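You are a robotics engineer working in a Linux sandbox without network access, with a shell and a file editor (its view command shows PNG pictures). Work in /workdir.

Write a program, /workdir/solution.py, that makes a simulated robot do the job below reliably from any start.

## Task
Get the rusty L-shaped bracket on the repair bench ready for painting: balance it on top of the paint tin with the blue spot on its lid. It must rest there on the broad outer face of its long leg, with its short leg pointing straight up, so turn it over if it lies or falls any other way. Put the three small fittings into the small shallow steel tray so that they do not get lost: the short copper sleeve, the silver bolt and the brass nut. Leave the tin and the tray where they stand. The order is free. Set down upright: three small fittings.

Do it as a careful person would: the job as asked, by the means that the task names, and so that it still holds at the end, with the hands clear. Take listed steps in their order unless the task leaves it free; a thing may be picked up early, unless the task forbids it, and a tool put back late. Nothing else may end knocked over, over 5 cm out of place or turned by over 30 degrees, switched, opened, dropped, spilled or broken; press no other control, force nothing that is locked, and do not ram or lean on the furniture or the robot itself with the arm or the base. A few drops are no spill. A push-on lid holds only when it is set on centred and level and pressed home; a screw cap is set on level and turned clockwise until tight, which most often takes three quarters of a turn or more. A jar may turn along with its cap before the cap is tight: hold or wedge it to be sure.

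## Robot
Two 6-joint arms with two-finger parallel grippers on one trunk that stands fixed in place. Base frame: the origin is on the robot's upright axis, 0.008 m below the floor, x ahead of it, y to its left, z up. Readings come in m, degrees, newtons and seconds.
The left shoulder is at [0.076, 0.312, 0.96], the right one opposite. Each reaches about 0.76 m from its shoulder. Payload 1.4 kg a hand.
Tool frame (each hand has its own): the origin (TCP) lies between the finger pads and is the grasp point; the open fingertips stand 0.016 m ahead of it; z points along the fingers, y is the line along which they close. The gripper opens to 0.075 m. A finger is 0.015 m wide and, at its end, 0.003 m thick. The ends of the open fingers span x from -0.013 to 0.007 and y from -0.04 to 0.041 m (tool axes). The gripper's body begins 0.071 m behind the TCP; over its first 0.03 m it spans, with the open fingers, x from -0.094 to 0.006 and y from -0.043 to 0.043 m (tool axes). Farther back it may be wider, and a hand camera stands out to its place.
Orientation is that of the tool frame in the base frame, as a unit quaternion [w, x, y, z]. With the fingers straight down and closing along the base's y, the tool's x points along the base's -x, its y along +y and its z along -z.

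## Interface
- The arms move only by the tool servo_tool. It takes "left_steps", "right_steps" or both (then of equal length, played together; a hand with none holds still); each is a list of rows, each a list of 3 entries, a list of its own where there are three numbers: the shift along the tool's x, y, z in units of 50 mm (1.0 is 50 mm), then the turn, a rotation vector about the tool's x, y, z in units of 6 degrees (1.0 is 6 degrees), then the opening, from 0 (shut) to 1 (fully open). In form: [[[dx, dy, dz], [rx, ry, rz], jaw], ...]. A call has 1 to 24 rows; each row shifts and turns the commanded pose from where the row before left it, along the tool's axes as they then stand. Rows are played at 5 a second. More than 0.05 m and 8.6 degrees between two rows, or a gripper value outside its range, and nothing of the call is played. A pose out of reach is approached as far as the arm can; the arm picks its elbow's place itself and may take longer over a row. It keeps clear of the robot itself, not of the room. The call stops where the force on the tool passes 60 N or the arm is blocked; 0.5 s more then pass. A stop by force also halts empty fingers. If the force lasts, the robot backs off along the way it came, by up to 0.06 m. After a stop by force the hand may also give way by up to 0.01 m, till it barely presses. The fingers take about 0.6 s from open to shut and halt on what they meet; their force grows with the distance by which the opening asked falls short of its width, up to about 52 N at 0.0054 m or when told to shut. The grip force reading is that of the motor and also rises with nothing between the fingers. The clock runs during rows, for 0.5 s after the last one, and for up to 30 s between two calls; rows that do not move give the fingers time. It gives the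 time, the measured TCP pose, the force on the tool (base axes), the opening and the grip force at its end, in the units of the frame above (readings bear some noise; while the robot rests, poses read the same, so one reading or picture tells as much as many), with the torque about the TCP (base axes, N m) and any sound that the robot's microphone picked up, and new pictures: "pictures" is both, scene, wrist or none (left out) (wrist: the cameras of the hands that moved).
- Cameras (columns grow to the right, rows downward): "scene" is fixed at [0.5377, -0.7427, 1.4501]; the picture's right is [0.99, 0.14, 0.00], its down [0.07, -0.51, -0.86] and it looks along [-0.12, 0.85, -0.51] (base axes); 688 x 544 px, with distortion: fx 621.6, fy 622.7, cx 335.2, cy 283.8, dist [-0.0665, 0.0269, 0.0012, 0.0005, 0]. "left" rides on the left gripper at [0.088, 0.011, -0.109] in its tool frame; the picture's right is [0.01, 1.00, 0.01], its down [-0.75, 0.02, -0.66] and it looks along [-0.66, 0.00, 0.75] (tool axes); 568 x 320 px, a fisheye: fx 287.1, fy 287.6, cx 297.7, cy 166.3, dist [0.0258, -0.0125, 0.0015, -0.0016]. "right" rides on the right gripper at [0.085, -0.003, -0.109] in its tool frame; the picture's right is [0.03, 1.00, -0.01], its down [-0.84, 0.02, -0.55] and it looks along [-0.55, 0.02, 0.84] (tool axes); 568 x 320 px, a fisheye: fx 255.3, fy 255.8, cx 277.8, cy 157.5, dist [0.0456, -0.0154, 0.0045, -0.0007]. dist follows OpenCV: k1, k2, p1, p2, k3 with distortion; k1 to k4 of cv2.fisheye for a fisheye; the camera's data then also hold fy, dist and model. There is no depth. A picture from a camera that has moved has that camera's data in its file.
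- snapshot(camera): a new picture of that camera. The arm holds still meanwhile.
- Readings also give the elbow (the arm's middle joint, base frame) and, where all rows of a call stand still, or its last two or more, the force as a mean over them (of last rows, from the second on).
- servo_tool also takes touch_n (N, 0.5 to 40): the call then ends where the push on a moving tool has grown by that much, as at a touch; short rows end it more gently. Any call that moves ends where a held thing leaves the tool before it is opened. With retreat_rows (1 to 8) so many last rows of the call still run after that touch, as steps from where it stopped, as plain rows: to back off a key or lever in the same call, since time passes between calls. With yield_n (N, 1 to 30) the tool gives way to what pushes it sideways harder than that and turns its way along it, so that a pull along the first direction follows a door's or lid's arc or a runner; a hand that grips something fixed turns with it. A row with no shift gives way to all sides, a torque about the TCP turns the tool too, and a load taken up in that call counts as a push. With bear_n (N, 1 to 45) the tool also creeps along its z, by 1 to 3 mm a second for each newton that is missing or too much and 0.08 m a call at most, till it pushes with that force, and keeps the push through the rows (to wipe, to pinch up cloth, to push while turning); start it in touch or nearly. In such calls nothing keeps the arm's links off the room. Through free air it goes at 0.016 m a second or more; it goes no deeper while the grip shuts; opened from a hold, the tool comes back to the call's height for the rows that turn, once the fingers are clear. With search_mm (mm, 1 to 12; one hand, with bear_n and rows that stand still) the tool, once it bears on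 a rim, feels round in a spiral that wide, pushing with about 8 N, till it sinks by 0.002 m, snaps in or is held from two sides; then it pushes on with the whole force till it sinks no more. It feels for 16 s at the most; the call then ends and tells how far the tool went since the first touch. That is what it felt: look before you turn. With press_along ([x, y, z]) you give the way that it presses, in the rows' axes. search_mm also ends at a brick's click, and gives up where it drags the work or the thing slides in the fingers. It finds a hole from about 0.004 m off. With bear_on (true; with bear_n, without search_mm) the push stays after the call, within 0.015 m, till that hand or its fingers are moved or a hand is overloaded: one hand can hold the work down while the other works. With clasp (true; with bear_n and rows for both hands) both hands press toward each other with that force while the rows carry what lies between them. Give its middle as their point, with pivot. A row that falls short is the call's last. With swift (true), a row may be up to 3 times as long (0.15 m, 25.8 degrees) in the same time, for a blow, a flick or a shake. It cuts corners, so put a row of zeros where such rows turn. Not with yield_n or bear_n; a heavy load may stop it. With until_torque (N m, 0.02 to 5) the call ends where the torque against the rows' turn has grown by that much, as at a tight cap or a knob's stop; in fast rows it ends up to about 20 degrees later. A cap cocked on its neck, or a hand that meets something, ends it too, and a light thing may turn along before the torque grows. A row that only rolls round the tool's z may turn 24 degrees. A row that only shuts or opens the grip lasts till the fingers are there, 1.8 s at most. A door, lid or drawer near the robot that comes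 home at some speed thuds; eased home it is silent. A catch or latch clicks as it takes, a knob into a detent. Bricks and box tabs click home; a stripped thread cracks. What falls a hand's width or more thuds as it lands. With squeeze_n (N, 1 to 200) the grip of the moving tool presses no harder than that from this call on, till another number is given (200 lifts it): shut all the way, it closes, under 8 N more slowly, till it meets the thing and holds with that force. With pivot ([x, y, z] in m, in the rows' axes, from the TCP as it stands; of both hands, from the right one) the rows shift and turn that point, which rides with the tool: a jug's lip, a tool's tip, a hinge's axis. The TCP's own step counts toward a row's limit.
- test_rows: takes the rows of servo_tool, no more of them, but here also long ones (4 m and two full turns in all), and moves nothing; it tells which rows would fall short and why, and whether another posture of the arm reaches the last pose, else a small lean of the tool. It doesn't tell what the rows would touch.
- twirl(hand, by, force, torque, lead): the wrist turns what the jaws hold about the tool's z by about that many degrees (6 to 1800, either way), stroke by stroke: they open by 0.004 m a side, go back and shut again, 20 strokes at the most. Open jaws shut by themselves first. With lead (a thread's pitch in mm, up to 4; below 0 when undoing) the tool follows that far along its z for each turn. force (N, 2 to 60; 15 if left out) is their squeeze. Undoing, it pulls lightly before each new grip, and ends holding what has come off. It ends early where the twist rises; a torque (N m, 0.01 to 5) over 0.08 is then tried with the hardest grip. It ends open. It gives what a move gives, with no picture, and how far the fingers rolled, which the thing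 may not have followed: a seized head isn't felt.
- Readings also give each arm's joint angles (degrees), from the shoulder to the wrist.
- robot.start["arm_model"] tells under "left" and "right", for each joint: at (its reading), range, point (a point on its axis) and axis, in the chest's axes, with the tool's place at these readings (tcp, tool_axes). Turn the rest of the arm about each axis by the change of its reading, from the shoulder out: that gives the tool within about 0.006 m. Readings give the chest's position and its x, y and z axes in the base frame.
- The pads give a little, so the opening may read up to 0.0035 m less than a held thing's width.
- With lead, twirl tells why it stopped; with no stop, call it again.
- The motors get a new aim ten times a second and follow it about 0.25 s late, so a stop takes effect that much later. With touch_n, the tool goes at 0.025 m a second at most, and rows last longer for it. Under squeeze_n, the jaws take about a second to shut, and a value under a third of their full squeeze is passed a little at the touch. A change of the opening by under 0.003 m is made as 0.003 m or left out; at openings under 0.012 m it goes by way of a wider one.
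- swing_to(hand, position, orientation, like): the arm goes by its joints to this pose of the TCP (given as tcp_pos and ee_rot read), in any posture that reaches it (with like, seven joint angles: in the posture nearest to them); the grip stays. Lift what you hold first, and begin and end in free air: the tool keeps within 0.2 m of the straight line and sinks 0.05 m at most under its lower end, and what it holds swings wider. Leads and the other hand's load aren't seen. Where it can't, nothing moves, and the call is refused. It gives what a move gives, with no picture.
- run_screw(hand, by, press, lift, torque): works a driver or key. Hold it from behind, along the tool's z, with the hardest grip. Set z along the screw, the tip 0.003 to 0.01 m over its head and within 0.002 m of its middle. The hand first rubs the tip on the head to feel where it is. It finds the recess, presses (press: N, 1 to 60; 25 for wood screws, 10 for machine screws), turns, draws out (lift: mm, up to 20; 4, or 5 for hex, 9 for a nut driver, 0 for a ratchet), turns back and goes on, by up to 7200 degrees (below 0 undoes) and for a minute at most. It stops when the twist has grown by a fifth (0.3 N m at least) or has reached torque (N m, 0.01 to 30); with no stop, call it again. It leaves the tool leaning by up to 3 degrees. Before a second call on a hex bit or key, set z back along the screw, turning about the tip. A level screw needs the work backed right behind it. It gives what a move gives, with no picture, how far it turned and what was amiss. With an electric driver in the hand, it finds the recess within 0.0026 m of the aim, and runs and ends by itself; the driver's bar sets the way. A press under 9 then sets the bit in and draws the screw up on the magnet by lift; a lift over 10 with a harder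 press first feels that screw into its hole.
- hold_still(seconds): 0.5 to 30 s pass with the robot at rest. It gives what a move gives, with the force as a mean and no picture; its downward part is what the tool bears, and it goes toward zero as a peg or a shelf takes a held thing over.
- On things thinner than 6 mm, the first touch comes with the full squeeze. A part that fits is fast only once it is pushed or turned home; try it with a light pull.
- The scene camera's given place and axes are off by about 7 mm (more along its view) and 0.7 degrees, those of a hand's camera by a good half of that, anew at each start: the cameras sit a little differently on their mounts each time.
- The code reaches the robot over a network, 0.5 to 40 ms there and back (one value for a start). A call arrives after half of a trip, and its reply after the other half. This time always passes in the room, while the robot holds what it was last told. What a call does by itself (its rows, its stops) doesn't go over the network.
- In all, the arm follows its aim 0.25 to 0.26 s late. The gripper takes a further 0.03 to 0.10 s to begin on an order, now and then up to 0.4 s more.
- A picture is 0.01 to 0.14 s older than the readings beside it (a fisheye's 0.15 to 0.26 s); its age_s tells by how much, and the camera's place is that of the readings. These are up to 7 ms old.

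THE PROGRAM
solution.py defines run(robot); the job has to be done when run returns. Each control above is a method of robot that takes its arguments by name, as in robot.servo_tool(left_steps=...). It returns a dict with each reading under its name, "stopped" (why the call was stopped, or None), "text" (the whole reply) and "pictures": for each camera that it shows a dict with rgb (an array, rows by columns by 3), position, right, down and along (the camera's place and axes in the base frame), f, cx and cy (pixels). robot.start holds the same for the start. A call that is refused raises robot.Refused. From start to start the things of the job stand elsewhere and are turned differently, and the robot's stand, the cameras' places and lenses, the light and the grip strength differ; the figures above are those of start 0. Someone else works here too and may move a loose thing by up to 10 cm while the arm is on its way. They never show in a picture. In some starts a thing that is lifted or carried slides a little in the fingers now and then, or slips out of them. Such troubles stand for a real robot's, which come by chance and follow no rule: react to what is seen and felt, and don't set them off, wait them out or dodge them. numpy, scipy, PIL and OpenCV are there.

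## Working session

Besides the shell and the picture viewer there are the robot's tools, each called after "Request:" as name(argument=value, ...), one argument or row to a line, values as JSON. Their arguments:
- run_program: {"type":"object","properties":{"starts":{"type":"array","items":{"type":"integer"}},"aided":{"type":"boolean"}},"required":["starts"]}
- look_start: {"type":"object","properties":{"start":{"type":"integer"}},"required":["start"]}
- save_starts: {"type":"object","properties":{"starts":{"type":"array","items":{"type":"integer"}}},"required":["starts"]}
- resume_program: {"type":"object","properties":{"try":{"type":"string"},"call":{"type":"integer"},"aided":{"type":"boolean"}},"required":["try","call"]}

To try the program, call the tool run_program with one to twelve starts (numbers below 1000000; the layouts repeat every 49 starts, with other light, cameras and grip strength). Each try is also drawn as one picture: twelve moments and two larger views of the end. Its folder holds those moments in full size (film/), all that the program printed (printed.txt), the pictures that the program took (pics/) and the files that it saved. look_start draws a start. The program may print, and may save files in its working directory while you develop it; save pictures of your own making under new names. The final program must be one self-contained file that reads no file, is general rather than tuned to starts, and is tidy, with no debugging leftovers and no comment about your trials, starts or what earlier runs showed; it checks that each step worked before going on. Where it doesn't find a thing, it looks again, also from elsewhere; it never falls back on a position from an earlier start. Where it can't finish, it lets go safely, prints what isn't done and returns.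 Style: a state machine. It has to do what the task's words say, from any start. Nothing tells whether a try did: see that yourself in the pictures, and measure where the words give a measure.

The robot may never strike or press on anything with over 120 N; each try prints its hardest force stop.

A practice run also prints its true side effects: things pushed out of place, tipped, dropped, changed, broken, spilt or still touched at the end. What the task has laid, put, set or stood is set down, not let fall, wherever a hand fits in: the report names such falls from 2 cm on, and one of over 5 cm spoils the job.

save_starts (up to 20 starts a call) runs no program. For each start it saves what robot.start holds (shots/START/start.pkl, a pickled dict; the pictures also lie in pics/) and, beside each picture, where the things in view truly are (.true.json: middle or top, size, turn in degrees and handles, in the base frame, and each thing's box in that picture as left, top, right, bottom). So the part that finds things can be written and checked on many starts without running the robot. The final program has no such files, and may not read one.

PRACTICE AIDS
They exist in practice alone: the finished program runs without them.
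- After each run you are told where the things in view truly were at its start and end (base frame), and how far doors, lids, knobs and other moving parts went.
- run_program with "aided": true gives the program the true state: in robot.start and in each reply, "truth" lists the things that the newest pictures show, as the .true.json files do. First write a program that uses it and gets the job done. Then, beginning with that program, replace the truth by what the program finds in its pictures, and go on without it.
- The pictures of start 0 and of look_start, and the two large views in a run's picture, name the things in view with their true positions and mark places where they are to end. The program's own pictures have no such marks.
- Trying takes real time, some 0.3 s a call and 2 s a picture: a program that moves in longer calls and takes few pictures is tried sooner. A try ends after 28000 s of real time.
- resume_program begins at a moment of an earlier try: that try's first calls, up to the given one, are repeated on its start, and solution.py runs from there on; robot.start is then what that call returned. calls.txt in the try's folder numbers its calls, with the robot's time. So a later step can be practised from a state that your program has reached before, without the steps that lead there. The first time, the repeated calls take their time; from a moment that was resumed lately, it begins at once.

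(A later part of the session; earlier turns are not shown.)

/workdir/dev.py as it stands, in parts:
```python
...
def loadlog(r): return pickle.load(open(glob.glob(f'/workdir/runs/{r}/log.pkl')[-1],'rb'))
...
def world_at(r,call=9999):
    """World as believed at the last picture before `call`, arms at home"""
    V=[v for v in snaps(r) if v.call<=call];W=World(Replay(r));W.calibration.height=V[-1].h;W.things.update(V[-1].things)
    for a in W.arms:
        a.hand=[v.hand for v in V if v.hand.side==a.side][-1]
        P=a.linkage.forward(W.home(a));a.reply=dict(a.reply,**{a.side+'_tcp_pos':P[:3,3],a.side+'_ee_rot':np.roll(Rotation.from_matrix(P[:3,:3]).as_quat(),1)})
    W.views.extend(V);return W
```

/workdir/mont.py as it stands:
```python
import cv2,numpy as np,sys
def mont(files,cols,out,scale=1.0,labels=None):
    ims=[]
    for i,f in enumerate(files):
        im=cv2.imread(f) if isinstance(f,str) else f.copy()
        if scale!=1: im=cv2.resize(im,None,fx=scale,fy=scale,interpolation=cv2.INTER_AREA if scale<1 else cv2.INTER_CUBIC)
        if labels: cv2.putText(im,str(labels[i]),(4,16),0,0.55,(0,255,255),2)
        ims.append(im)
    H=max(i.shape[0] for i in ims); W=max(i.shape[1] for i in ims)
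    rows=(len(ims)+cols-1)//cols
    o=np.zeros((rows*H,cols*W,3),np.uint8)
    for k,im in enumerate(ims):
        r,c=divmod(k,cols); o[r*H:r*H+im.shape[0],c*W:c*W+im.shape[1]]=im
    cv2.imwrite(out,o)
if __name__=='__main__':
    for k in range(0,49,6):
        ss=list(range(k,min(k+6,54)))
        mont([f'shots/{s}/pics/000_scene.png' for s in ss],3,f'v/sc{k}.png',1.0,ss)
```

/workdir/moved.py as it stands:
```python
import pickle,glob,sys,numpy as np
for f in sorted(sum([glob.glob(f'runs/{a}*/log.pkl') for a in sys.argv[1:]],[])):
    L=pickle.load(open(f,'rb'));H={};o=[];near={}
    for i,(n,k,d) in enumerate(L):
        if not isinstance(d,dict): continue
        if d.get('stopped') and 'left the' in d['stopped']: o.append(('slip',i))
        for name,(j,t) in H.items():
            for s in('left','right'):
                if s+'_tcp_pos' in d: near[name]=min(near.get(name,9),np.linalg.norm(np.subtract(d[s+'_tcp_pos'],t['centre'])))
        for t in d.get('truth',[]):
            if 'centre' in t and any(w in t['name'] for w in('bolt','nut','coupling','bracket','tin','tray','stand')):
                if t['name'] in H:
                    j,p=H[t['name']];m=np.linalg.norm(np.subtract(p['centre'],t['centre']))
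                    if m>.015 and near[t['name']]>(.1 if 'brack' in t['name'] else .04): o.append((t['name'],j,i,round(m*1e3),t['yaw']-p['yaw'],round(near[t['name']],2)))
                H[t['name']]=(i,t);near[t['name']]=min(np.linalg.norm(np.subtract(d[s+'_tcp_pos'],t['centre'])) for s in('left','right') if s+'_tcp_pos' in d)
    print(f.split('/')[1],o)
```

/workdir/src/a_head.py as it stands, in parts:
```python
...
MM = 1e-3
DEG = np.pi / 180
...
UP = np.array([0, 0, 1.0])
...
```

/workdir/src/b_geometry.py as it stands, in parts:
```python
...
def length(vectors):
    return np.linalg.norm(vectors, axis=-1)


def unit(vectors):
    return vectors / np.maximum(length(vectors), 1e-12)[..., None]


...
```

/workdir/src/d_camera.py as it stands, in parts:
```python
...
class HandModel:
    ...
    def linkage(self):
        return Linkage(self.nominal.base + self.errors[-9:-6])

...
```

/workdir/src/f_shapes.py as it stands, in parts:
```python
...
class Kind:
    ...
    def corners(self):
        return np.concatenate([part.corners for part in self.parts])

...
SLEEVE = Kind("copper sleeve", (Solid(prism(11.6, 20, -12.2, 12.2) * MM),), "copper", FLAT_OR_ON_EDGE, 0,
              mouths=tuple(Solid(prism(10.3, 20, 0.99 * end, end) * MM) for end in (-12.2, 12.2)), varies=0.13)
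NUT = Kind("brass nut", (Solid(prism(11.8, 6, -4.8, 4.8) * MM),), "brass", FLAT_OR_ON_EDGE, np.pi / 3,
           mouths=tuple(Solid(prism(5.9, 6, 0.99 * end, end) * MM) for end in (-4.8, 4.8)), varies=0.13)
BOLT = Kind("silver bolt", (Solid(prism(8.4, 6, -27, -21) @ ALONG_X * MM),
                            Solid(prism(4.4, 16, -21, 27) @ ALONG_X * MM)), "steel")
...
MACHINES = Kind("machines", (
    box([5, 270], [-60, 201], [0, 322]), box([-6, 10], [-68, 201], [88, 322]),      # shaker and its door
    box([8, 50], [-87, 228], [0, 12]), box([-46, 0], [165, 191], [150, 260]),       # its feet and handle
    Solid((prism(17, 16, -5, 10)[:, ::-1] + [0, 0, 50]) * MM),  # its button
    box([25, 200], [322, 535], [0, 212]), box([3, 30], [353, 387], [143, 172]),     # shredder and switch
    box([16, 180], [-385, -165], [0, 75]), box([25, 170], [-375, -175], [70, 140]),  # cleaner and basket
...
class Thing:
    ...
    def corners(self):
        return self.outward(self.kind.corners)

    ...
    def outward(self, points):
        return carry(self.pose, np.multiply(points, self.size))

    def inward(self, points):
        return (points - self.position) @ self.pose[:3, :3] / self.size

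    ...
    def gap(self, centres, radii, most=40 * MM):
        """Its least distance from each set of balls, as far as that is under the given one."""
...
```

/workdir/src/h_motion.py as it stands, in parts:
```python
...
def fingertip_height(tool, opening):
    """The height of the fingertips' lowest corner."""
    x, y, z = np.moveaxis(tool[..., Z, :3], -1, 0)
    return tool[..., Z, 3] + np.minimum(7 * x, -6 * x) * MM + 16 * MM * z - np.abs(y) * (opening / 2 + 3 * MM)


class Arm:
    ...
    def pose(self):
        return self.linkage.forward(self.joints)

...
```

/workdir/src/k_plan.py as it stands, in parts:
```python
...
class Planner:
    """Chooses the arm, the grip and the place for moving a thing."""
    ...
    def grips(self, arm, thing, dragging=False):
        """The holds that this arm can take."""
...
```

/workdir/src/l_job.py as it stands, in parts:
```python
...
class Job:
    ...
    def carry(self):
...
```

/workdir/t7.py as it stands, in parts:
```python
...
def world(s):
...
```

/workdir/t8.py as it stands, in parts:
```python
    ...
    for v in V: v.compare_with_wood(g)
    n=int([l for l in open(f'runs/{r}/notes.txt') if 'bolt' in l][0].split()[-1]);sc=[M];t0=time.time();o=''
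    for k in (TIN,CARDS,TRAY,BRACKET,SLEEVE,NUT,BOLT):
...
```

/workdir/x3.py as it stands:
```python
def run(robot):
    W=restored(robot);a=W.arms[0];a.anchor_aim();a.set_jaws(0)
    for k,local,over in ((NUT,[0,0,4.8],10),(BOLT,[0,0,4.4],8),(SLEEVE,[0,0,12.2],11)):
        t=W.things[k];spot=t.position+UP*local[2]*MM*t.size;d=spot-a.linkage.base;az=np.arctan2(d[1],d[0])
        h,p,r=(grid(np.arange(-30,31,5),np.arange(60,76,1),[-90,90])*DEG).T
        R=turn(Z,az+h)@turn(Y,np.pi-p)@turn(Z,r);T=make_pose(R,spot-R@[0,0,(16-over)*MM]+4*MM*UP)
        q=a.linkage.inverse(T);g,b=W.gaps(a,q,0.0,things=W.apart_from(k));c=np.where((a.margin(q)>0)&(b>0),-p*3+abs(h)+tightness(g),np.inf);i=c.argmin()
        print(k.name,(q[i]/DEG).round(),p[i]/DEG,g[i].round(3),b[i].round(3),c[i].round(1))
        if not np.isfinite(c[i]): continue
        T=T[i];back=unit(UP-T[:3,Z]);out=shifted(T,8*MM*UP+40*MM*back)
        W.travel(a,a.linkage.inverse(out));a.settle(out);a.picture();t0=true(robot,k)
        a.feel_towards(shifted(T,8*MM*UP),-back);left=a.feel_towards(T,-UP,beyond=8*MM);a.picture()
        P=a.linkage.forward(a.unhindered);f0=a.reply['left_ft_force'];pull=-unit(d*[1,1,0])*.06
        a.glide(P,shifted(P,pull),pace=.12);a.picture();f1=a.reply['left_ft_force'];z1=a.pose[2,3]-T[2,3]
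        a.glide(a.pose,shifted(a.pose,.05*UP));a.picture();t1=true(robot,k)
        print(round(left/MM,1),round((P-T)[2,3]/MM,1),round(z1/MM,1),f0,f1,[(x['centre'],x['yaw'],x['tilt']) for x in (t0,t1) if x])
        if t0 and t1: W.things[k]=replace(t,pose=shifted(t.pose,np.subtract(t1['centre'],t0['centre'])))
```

```bash
cd /workdir && cat t18.py; cat t13.py; cat > t29.py <<'EOF'
from dev import *
import t7
r='021_start14'
for call in (199,244,283,338,479,510):
    W=world_at(r,call);P=Planner(W);s=W.things[SLEEVE]
    print(call,'sleeve',s.position,s.rest,'top',s.pose[:3,2],'r',[round(length((s.position-a.linkage.base)[:2]),3) for a in W.arms],'bench',W.things[MACHINES].inward(s.position),'h',W.height)
    print('   ',{k.name:t.position for k,t in W.things.items()})
    print('    grips',[len(P.grips(a,s)[0]) for a in W.arms])
EOF
python t29.py; python t13.py 021_start14 262 272 coupling | cut -c1-250
```

```text
"""top view of layouts"""
from t7 import *
def top(W,px=500):
    im=np.full((px*3//5,px,3),255,np.uint8);sc=px/1.7
    f=lambda P:np.c_[px/2-P[:,1]*sc,px*3//5-10-P[:,0]*sc].astype(np.int32)
    for k,t in W.things.items():
        for p in k.parts:
            if p.low[2]<.35: cv2.polylines(im,[cv2.convexHull(f(t.outward(p.corners)))],1,{BRACKET:(0,0,200),TIN:(200,0,0),MACHINES:(150,150,150)}.get(k,(0,120,0)),1,cv2.LINE_AA)
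    for a in W.arms:
        c=tuple(f(a.linkage.base[None])[0].tolist());cv2.circle(im,c,4,0,-1);cv2.circle(im,c,int(.69*sc),(200,200,200),1)
    return im
if __name__=='__main__':
    S=list(map(int,sys.argv[1:]));mont([top(world(s),750) for s in S],2,'v/a.png',1,list(map(str,S)))
from dev import *
L=loadlog(sys.argv[1]);a,b=int(sys.argv[2]),int(sys.argv[3])
for i in range(a,b+1):
    n,k,d=L[i]
    if n=='snapshot': continue
    s='left' if ('left_steps' in k or k.get('hand')=='left') else 'right'
    rows=k.get(s+'_steps',[])
    sh=np.sum([r[0] for r in rows],0)*50 if rows else 0
    print(i,n[:5],s[0],len(rows),np.round(sh,1),'t',d['time_s'],np.array(d[s+'_tcp_pos'])*1000,d[s+'_ft_force'],d[s+'_grip_width'],d[s+'_grasp_force'],d['stopped'] or '',[ (t['name'][-7:],t['centre'],t['yaw'],t['tilt']) for t in d.get('truth',[]) if 'centre' in t and any(w in t['name'] for w in sys.argv[4:])] if d['pictures'] else '', d.get('sound',''))
199 sleeve [0.727 0.191 0.908] 0 top [0. 0. 1.] r [np.float64(0.676), np.float64(0.83)] bench [-0.014  0.165  0.012] h 0.8961266928788916
    {'machines': array([0.729, 0.026, 0.896]), 'card stand': array([0.593, 0.501, 0.898]), 'paint tin': array([ 0.481, -0.017,  0.957]), 'steel tray': array([0.479, 0.23 , 0.896]), 'copper sleeve': array([0.727, 0.191, 0.908]), 'silver bolt': array([0.464, 0.242, 0.907]), 'brass nut': array([0.496, 0.236, 0.905]), 'rusty bracket': array([ 0.478, -0.005,  1.019])}
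    grips [0, 0]
244 sleeve [0.698 0.216 0.908] 1 top [ 0.97   0.242 -0.   ] r [np.float64(0.645), np.float64(0.823)] bench [-0.044  0.186  0.011] h 0.8966680953310094
    {'machines': array([0.729, 0.028, 0.897]), 'card stand': array([0.592, 0.502, 0.899]), 'paint tin': array([ 0.481, -0.014,  0.958]), 'steel tray': array([0.478, 0.231, 0.897]), 'silver bolt': array([0.463, 0.243, 0.908]), 'brass nut': array([0.494, 0.237, 0.906]), 'rusty bracket': array([0.482, 0.002, 1.019]), 'copper sleeve': array([0.698, 0.216, 0.908])}
    grips [2, 0]
283 sleeve [0.644 0.257 0.908] 1 top [-0.208  0.978 -0.   ] r [np.float64(0.587), np.float64(0.809)] bench [-0.1    0.223  0.011] h 0.8968841975690215
    {'machines': array([0.729, 0.028, 0.897]), 'card stand': array([0.591, 0.502, 0.899]), 'paint tin': array([ 0.481, -0.014,  0.958]), 'steel tray': array([0.478, 0.231, 0.897]), 'silver bolt': array([0.463, 0.243, 0.908]), 'brass nut': array([0.494, 0.237, 0.906]), 'rusty bracket': array([0.482, 0.002, 1.019]), 'copper sleeve': array([0.644, 0.257, 0.908])}
    grips [29, 0]
338 sleeve [0.65  0.265 0.909] 1 top [ 0.256 -0.967 -0.   ] r [np.float64(0.592), np.float64(0.818)] bench [-0.095  0.231  0.011] h 0.8973898763121874
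    {'machines': array([0.729, 0.028, 0.897]), 'card stand': array([0.591, 0.502, 0.899]), 'paint tin': array([ 0.48 , -0.014,  0.958]), 'steel tray': array([0.478, 0.231, 0.897]), 'silver bolt': array([0.463, 0.243, 0.909]), 'brass nut': array([0.494, 0.237, 0.906]), 'rusty bracket': array([0.481, 0.002, 1.02 ]), 'copper sleeve': array([0.65 , 0.265, 0.909])}
    grips [73, 0]
479 sleeve [0.613 0.213 0.909] 1 top [ 0.513 -0.858  0.   ] r [np.float64(0.562), np.float64(0.756)] bench [-0.127  0.175  0.011] h 0.897777659938196
    {'machines': array([0.728, 0.03 , 0.898]), 'card stand': array([0.589, 0.503, 0.9  ]), 'paint tin': array([ 0.479, -0.013,  0.959]), 'steel tray': array([0.476, 0.232, 0.898]), 'silver bolt': array([0.461, 0.244, 0.909]), 'brass nut': array([0.493, 0.237, 0.907]), 'rusty bracket': array([0.48 , 0.003, 1.02 ]), 'copper sleeve': array([0.613, 0.213, 0.909])}
    grips [186, 0]
510 sleeve [0.606 0.193 0.909] 1 top [ 0.526 -0.85   0.   ] r [np.float64(0.559), np.float64(0.737)] bench [-0.133  0.154  0.012] h 0.8977465253252311
    {'machines': array([0.728, 0.031, 0.898]), 'card stand': array([0.588, 0.504, 0.9  ]), 'paint tin': array([ 0.48 , -0.012,  0.959]), 'steel tray': array([0.476, 0.233, 0.898]), 'silver bolt': array([0.461, 0.245, 0.909]), 'brass nut': array([0.493, 0.238, 0.907]), 'rusty bracket': array([0.481, 0.004, 1.02 ]), 'copper sleeve': array([0.606, 0.193, 0.909])}
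    grips [203, 0]
262 servo l 1 [0.8 0.3 0.3] t 589.1 [678.  216.8 918.3] [0.7, 0.3, 3.0] 0.037 0.1   
263 servo l 3 [0. 0. 0.] t 590.4 [677.9 215.7 917.3] [-0.9, 1.1, 1.3] 0.0289 0.2   
264 servo l 1 [0.6 1.  0.5] t 591.1 [678.  216.3 917.2] [1.2, 0.0, 1.9] 0.0289 0.2   
265 servo l 1 [0.7 0.6 0.4] t 591.9 [678.  216.1 917. ] [-0.2, 0.3, 2.5] 0.0289 0.6   
266 servo l 3 [0. 0. 0.] t 593.2 [678.1 216.1 917.1] [0.2, -0.3, 2.1] 0.0237 32.5   
267 servo l 8 [-40.8  -0.8 -41.1] t 595.4 [662.5 225.3 946.6] [1.3, -0.7, -2.5] 0.0237 32.5   
268 servo l 2 [0. 0. 0.] t 596.3 [662.5 225.3 946.6] [2.8, -1.0, -1.3] 0.0237 32.2  [('oupling', [0.679, 0.229, 0.939], -78.0, 87)] 
269 servo l 16 [ 53.   45.8 -84.3] t 599.2 [637.4 224.2 971.3] [0.5, 0.3, -0.6] 0.0 8.6 stopped in row 6 (left hand): the held thing left the tool; the commanded pose is now the measured one  
270 servo l 15 [  37.2  354.6 -269.8] t 602.8 [ 285.3  465.6 1108.1] [3.0, 0.0, 3.2] 0.0 9.6   
271 swing l 0 0 t 603.5 [ 284.7  465.2 1108.3] [0.7, -0.7, -0.2] 0.0 9.5   
272 servo l 14 [-251.2 -135.3   40.6] t 607.1 [ 525.4  342.2 1112.4] [-5.6, 1.3, -4.2] 0.0 9.2   
```

```bash
cd /workdir && cat > t30.py <<'EOF'
from t7 import *
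for s in range(49):
    W=world(s)
    if W is None: print(s,'-');continue
    o=[]
    for k in (SLEEVE,NUT,BOLT):
        if k in W.things:
            t=W.things[k];r=min(length((t.position-a.linkage.base)[:2]) for a in W.arms);g=W.things[MACHINES].gap(t.outward(t.kind.skin)[None],0.,.3)[0]
            if r>.66 or g<.04: o.append(f'{k.name} r{r:.3f} gap{g*1e3:.0f} b{W.things[MACHINES].inward(t.position)[:2]}')
        else: o.append(k.name+' unknown')
    if o: print(s,o)
EOF
python t30.py; for r in 016_start14 020_start14 021_start14; do python moved.py $r; done
```

```text
0 ['copper sleeve r0.639 gap24 b[-0.03  -0.076]', 'silver bolt r0.615 gap21 b[-0.043 -0.044]']
4 ['copper sleeve r0.643 gap10 b[-0.016  0.199]']
6 ['silver bolt r0.683 gap29 b[-0.031 -0.133]']
7 ['copper sleeve r0.654 gap14 b[-0.02   0.044]']
8 ['copper sleeve r0.525 gap19 b[-0.026  0.071]', 'silver bolt r0.509 gap18 b[-0.03   0.014]']
10 ['silver bolt r0.570 gap35 b[-0.059 -0.263]']
11 -
12 ['silver bolt r0.636 gap7 b[-0.036 -0.321]']
13 ['silver bolt r0.641 gap27 b[-0.026 -0.115]']
14 ['copper sleeve r0.672 gap8 b[-0.015  0.163]']
15 ['silver bolt r0.642 gap18 b[-0.037 -0.102]']
16 ['copper sleeve r0.620 gap6 b[-0.007 -0.099]']
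19 ['copper sleeve r0.683 gap64 b[-0.079  0.126]', 'silver bolt r0.714 gap48 b[-0.08  0.02]']
20 ['silver bolt r0.612 gap21 b[-0.032 -0.338]']
22 -
24 ['copper sleeve r0.608 gap20 b[-0.006  0.309]']
27 ['brass nut r0.661 gap48 b[-0.064  0.012]']
28 ['silver bolt r0.720 gap55 b[-0.076 -0.104]']
31 ['silver bolt r0.635 gap30 b[-0.044 -0.324]']
32 ['copper sleeve r0.697 gap9 b[-0.016 -0.002]', 'brass nut r0.661 gap46 b[-0.052 -0.094]', 'silver bolt r0.691 gap22 b[-0.032 -0.167]']
34 ['silver bolt r0.616 gap17 b[-0.036  0.07 ]']
35 ['silver bolt r0.689 gap1 b[ 0.021 -0.095]']
36 -
38 ['copper sleeve r0.611 gap40 b[-0.044  0.246]']
40 ['copper sleeve r0.743 gap9 b[-0.018  0.007]', 'silver bolt r0.731 gap21 b[-0.037 -0.061]']
45 -
46 ['copper sleeve r0.612 gap15 b[-0.021  0.106]', 'silver bolt r0.629 gap8 b[-0.028 -0.086]']
47 ['silver bolt r0.667 gap35 b[-0.05  -0.115]']
48 ['copper sleeve r0.635 gap33 b[-0.041 -0.054]']
016_start14 [('large coupling', 206, 207, 77, 2.0, np.float64(0.07))]
020_start14 []
021_start14 [('slip', 269), ('slip', 385)]
```

```bash
cd /workdir && cat src/a_head.py src/b_geometry.py src/c_linkage.py; sed -n 1,60p src/d_camera.py
```

```text
"""Puts three small fittings into a steel tray and balances an L-shaped bracket on a paint tin.

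The hand cameras survey the bench. Their pictures also correct the arms' pose readings. Each thing is
found by fitting its shape to the pictures, and is measured again from close by before it is taken.
A state machine (class Job) moves the things one by one and checks every step.

Lengths are in metres and angles in radians. Poses are 4 x 4 matrices in the robot's base frame.
"""
import copy
import enum
import itertools
from collections import Counter
from contextlib import suppress
from dataclasses import dataclass, replace
from functools import cached_property, partial

import cv2
import numpy as np
from scipy import ndimage, sparse
from scipy.sparse.csgraph import connected_components
from scipy.spatial import ConvexHull
from scipy.spatial.transform import Rotation

MM = 1e-3
DEG = np.pi / 180
X, Y, Z = range(3)
UP = np.array([0, 0, 1.0])
FULL_OPENING = 75 * MM
# ---------------------------------------------------------------------------------------- geometry

def turn(axis, angle):
    """Rotation about a coordinate axis, for one angle or an array of them."""
    i, j = (axis + 1) % 3, (axis + 2) % 3
    matrix = np.zeros(np.shape(angle) + (3, 3))
    matrix[..., axis, axis] = 1
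    matrix[..., i, i] = matrix[..., j, j] = np.cos(angle)
    matrix[..., j, i] = np.sin(angle)
    matrix[..., i, j] = -np.sin(angle)
    return matrix


def make_pose(rotation=np.eye(3), position=(0, 0, 0)):
    shape = np.broadcast_shapes(np.shape(rotation)[:-2], np.shape(position)[:-1])
    pose = np.zeros(shape + (4, 4))
    pose[..., :3, :3], pose[..., :3, 3], pose[..., 3, 3] = rotation, position, 1
    return pose


def invert(pose):
    back = np.swapaxes(pose[..., :3, :3], -1, -2)
    return make_pose(back, -(back @ pose[..., :3, 3:])[..., 0])


def shifted(pose, shift):
    return make_pose(pose[..., :3, :3], pose[..., :3, 3] + shift)


def carry(pose, points):
    """Points (n x 3) given in a pose's frame, in the frame that the pose itself is given in."""
    return np.asarray(points) @ np.swapaxes(pose[..., :3, :3], -1, -2) + pose[..., None, :3, 3]


def length(vectors):
    return np.linalg.norm(vectors, axis=-1)


def unit(vectors):
    return vectors / np.maximum(length(vectors), 1e-12)[..., None]


def at_most(vector, limit):
    return unit(vector) * min(length(vector), limit)


def cross_matrix(vectors):
    return np.cross(np.eye(3), vectors[..., None, :])


def rotation_vector(matrix):
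    return Rotation.from_matrix(matrix).as_rotvec()


def rotation_matrix(vector):
    return Rotation.from_rotvec(vector).as_matrix()


def difference(goal, pose):
    """The shift and the rotation vector that lead from a pose to the goal."""
    return (goal - pose)[:3, 3], rotation_vector(goal[:3, :3] @ pose[:3, :3].T)


def grid(*axes):
    """All combinations of the given values, one to a row."""
    return np.stack(np.meshgrid(*axes, indexing="ij"), -1).reshape(-1, len(axes)).astype(float)


def ring(radius, count, height=0.0):
    angles = np.arange(count) * 2 * np.pi / count
    return np.c_[radius * np.cos(angles), radius * np.sin(angles), np.full(count, height)]


def prism(radius, count, bottom, top):
    return np.r_[ring(radius, count, bottom), ring(radius, count, top)]


class Solid:
    """A convex body, given by its corners."""

    def __init__(self, corners):
        self.corners = np.asarray(corners, float)
        self.planes = np.unique(ConvexHull(self.corners).equations.round(7), axis=0)
        self.low, self.high = self.corners.min(0), self.corners.max(0)

    def distance(self, points):
        """A lower bound of each point's distance from the body; negative inside."""
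        return (points @ self.planes[:, :3].T + self.planes[:, 3]).max(-1)

    def hides(self, eye, points):
        """Whether the body cuts the line of sight from the eye to each point."""
        gap = eye @ self.planes[:, :3].T + self.planes[:, 3]
        rate = (points - eye) @ self.planes[:, :3].T + 1e-12
        enters = np.where(rate < 0, -gap / rate, 0).max(-1)
        leaves = np.where(rate > 0, -gap / rate, 1).min(-1)
        return np.maximum(enters, 0) < np.minimum(leaves, 0.995)
# -------------------------------------------------------------------------------------- kinematics

class Linkage:
    """One arm's joints: azimuth, shoulder, elbow, wrist pitch, wrist yaw and roll."""

    SHOULDER_OUT, UPPER_ARM, WRIST = 0.02, 0.264, 0.0738
    FOREARM = np.array([-0.06, 0, 0.245])
    TOOL = np.array([0.044, 0, 0.1665])
    LOWEST = np.array([-140, -85, 19, -86, -85, -115]) * DEG
    HIGHEST = np.array([140, 115, 165, 86, 85, 115]) * DEG
    # Prior spread of the reading errors: six offsets, the sag of four joints, and the play of the roll.
    ERROR_SPREAD = np.array([1.2, 1.2, 1.2, 2.2, 2.2, 2.2, 0.12, 0.2, 0.7, 0.7, 1.5, 1.5]) * DEG

    def __init__(self, base):
        self.base = np.array(base)

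    def chain(self, q):
        """A point on each joint's axis, the axes, and the tool's pose."""
        heading = turn(Z, q[..., 0])
        upper, fore, wrist = (heading @ turn(Y, q[..., 1:end].sum(-1)) for end in (2, 3, 4))
        hand = wrist @ turn(X, q[..., 4]) @ turn(Z, q[..., 5])
        shoulder = self.base + heading[..., X] * self.SHOULDER_OUT
        elbow = shoulder + upper[..., Z] * self.UPPER_ARM
        pitch = elbow + fore @ self.FOREARM
        yaw = pitch + wrist[..., Z] * self.WRIST
        points = np.stack([self.base + 0 * yaw, shoulder, elbow, pitch, yaw, yaw], -2)
        axes = np.stack([heading[..., Z], *[heading[..., Y]] * 3, wrist[..., X], hand[..., Z]], -2)
        return points, axes, make_pose(hand, yaw + hand @ self.TOOL)

    def forward(self, q):
        return self.chain(np.asarray(q))[2]

    def inverse(self, tool):
        """Joint angles for tool poses. Beyond reach, the arm comes out straight, which is not allowed."""
        wrist = tool[..., :3, 3] - tool[..., :3, :3] @ self.TOOL - self.base
        azimuth = np.arctan2(wrist[..., Y], wrist[..., X])
        local = turn(Z, -azimuth) @ tool[..., :3, :3]
        pitch = np.arctan2(local[..., X, Z], local[..., Z, Z]) % (2 * np.pi)
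        yaw = -np.arcsin(np.clip(local[..., Y, Z], -1, 1))
        roll = np.arctan2(local[..., Y, X], local[..., Y, Y])
        out = length(wrist[..., :2]) - self.SHOULDER_OUT - self.WRIST * np.sin(pitch)
        up = wrist[..., Z] - self.WRIST * np.cos(pitch)
        a, b = self.UPPER_ARM, length(self.FOREARM)
        bend = np.arccos(np.clip((out ** 2 + up ** 2 - a * a - b * b) / (2 * a * b), -1, 1))
        shoulder = np.arctan2(out, up) - np.arctan2(b * np.sin(bend), a + b * np.cos(bend))
        elbow = bend - np.arctan2(self.FOREARM[X], self.FOREARM[Z])
        return np.stack([azimuth, shoulder, elbow, pitch - shoulder - elbow, yaw, roll], -1)

    def margin(self, q):
        """How far the joints are from their nearest limit; negative beyond it."""
        return np.minimum(q - self.LOWEST, self.HIGHEST - q).min(-1)

    def limited(self, q):
        """The nearest joint angles that may be commanded. Bending the elbow leaves the tool's pitch as it is."""
        bent = q + np.maximum(self.LOWEST[2] - DEG - q[..., 2:3], 0) * [0, -0.5, 1, -0.5, 0, 0]
        return np.clip(bent, self.LOWEST - DEG, self.HIGHEST + DEG)

    def error_terms(self, q):
        """The matrix that turns the error coefficients into the joints' reading errors."""
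        points, axes, tool = self.chain(q)
        shoulder, elbow, pitch, yaw = (points[..., j, :] for j in (1, 2, 3, 4))
        masses = [(1.2, (shoulder + elbow) / 2), (0.85, (elbow + pitch) / 2),
                  (0.46, yaw - 0.05 * axes[..., 4, :]), (0.95, yaw + 0.044 * axes[..., 5, :])]
        terms = np.zeros(np.shape(q) + (len(self.ERROR_SPREAD),))
        terms[..., :6] = np.eye(6)
        for j in range(1, 5):
            for mass, centre in masses[j - 1:]:
                torque = np.cross(centre - points[..., j, :], [0, 0, -9.81 * mass])
                terms[..., j, 5 + j] += (torque * axes[..., j, :]).sum(-1)
        terms[..., 5, 10:] = tool[..., Z, :2]
        return terms
# ----------------------------------------------------------------------------------------- cameras

class Lens:
    """A hand camera's fisheye."""

    def __init__(self, picture):
        self.focal = np.array([picture["f"], picture["fy"]])
        self.centre = np.array([picture["cx"], picture["cy"]])
        self.bend = np.r_[np.asarray(picture["dist"])[3::-1], 1]
        self.size = np.array(picture["rgb"].shape[1::-1])

    def project(self, points):
        angle = np.minimum(np.arctan2(length(points[..., :2]), points[..., 2]), 1.6)
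        radius = angle * np.polyval(self.bend, np.minimum(angle, 1.3) ** 2)
        return unit(points[..., :2]) * radius[..., None] * self.focal + self.centre

    def rays(self, pixels):
        flat = (pixels - self.centre) / self.focal
        angle = radius = length(flat)
        for _ in range(8):
            angle = radius / np.polyval(self.bend, np.minimum(angle, 1.3) ** 2)
        return np.concatenate([unit(flat) * np.sin(angle)[..., None], np.cos(angle)[..., None]], -1)


def sample(image, pixels, outside=0):
    """The image's values at sub-pixel places."""
    flat = pixels.reshape(-1, 2).astype(np.float32)
    padded = np.pad(flat, ((0, 512 - len(flat) % 512), (0, 0))).reshape(-1, 512, 2)
    values = cv2.remap(image, padded, None, cv2.INTER_LINEAR, borderValue=(outside,) * 4)
    return values.reshape(-1, *image.shape[2:])[:len(flat)].reshape(pixels.shape[:-1] + image.shape[2:])


class HandModel:
    """What is known of one arm and its camera, with the errors of their readings."""

    BASE_SPREAD = np.array([10, 10, 6]) * MM
    MOUNT_SPREAD = np.r_[[0.45 * DEG] * 3, [4.5 * MM] * 3]
    TIP_CORNERS = np.array([[6.3, 39.6, 16], [6.3, -39.6, 16]]) * MM

    def __init__(self, side, start):
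        picture = start["pictures"][side]
        self.side = side
        self.nominal = Linkage([0.06, 0.3 if side == "left" else -0.3, start["chest position"][Z]])
        self.lens = Lens(picture)
        axes = Rotation.from_matrix(np.c_[picture["right"], picture["down"], picture["along"]])
        self.given_mount = invert(self.read_pose(start)) @ make_pose(axes.as_matrix(), picture["position"])
        self.spread = np.r_[Linkage.ERROR_SPREAD, self.BASE_SPREAD, self.MOUNT_SPREAD]
        self.errors = np.zeros(len(self.spread))
        self.tip_rays = None
        self.lit = np.ones(picture["rgb"].shape[:2], bool)

    def read_pose(self, reply):
        w, x, y, z = reply[self.side + "_ee_rot"]
        return make_pose(Rotation.from_quat([x, y, z, w]).as_matrix(), reply[self.side + "_tcp_pos"])

    def read_joints(self, reply):
        return self.nominal.inverse(self.read_pose(reply))

    def joint_error(self, q):
        return self.nominal.error_terms(q) @ self.errors[:-9]
```

```bash
cd /workdir && cat > t29.py <<'EOF'
from dev import *
for r,c0,a,b in (('021_start14',205,212,228),('020_start14',None,0,0),('020_start40',None,0,0)):
    L=loadlog(r)
    if c0 is None:
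        ln=[l for l in open(f'runs/{r}/notes.txt') if 'DRAG' in l or 'PRESS' in l or 'plan' in l or 'RELEASE' in l];print(''.join(l[:130]+'\n' for l in ln if l.strip()).replace('\n\n','\n'));continue
    W=world_at(r,c0);s=W.things[SLEEVE];arm=W.arms[0];print(s.position,s.size)
    for i in range(a,b):
        arm.reply=L[i][2];P=arm.pose;tip=carry(P,[[0,0,.016]])[0];hd=unit(P[:3,2]*[1,1,0])
        print(i,'over %.1f side %.1f above top %.1f'%((tip-s.position)@hd/MM,(tip-s.position)@np.cross(UP,hd)/MM,(fingertip_height(P,0)-s.corners[:,2].max())/MM),'pitch %.0f'%(np.arccos(-P[2,2])/DEG),L[i][2]['left_ft_force'],[(t['centre'],t['tilt']) for t in L[i][2].get('truth',[]) if 'coupling' in t['name']] if L[i][2]['pictures'] else '')
EOF
python t29.py
```

```text
[0.727 0.191 0.908] 0.9650029514319644
212 over 9.3 side -0.3 above top 3.5 pitch 60 [-6.5, 0.8, 0.3] 
213 over 9.3 side -0.3 above top 3.3 pitch 60 [-3.3, 0.9, 1.0] 
214 over 9.5 side -0.6 above top 0.5 pitch 60 [-8.8, 2.9, -0.1] 
215 over 10.1 side 0.2 above top 1.3 pitch 61 [8.0, -1.8, 0.6] 
216 over 10.2 side -0.3 above top -0.1 pitch 61 [-0.9, -0.2, 2.3] 
217 over 10.8 side -0.4 above top -0.4 pitch 61 [3.1, -1.5, 1.6] 
218 over 11.3 side -0.3 above top -1.0 pitch 62 [1.1, -1.3, 1.7] 
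219 over 12.2 side -0.2 above top -1.3 pitch 63 [3.1, -0.7, 2.0] 
220 over 12.6 side -0.5 above top -1.3 pitch 64 [4.4, -0.6, 1.5] 
221 over 12.7 side -0.5 above top -1.5 pitch 65 [5.5, -2.3, 2.2] 
222 over 12.0 side -0.7 above top -1.9 pitch 66 [3.3, -1.5, 2.8] 
223 over -17.2 side 0.6 above top -3.5 pitch 62 [5.2, -0.3, 0.2] 
224 over -79.7 side 9.2 above top -19.8 pitch 59 [5.2, -1.5, -0.2] 
225 over -81.1 side 9.4 above top -22.2 pitch 59 [0.8, 0.0, -0.6] 
226 over -81.1 side 9.4 above top -22.2 pitch 59 [0.5, 0.5, -1.7] 
227 over -92.5 side 9.3 above top 31.0 pitch 59 [0.8, 1.4, -2.4] 
[72] plan silver bolt 0 steel tray left 18.5 w 53 [(array([-24.,  55.,  41.,  56.,  -0.,  -0.]), 63, 0.0), (array([ -7.,  15., 104
[103] replan True steel tray 0
[120] RELEASE
[126] plan brass nut 0 steel tray left 3.3 w 23 [(array([ 5., 33., 85., 24., 24., 28.]), 49, 0.0), (array([ -4.,   6., 122.,   8.,
[157] RELEASE
[163] plan rusty bracket 0 paint tin right 0.5 w 5 [(array([15., 41., 62., 54., 28., 48.]), 31, 0.0), (array([30., 28., 56., 62., 
[201] RELEASE
[208] plan copper sleeve 0 drag left 2.7 w 0 [(array([-16.,  52.,  68.,  -0., -11.,  84.]), 0, 0.87), (array([-17.,  34., 101., -1
[212] PRESS
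[222] DRAG
[224] RELEASE
[245] plan copper sleeve 1 steel tray left 7.4 w 23 [(array([-2., 44., 76.,  8., 27., 39.]), 49, 0.28), (array([   7.,   25.,   99
[280] RELEASE

[73] plan brass nut 0 steel tray left 4.5 w 20 [(array([  3.,  18., 104.,  19.,  -0.,  -0.]), 46, 0.0), (array([-14.,  27.,  90., 
[102] RELEASE
[108] plan rusty bracket 0 paint tin right 14.4 w 29 [(array([ 20.,  19., 104.,   4.,  21.,  15.]), 55, 0.0), (array([20., 53., 20
[141] RELEASE
[147] plan silver bolt 0 drag left 2.6 w 0 [(array([-11.,  68.,  43.,   6.,  -3., -91.]), 0, -0.9), (array([ -8.,  47.,  83., -14.
[156] PRESS
[168] DRAG
[172] RELEASE
[179] plan silver bolt 0 steel tray left 10.5 w 9 [(array([-6., 66., 31., 37., 35., 48.]), 35, 0.28), (array([-17.,  18., 112.,  -
[204] replan True steel tray 0
[219] RELEASE
[225] plan copper sleeve 0 drag left 4.2 w 0 [(array([ -9.,  70.,  41.,  -0., -18., -97.]), 0, -0.94), (array([ -2.,  44.,  92., -
[230] PRESS
[240] DRAG
[244] RELEASE
[251] plan copper sleeve 0 steel tray left 3.0 w 22 [(array([-3., 55., 47., 28.,  4.,  3.]), 48, 0.0), (array([-18.,  16., 109.,  
[283] RELEASE
```

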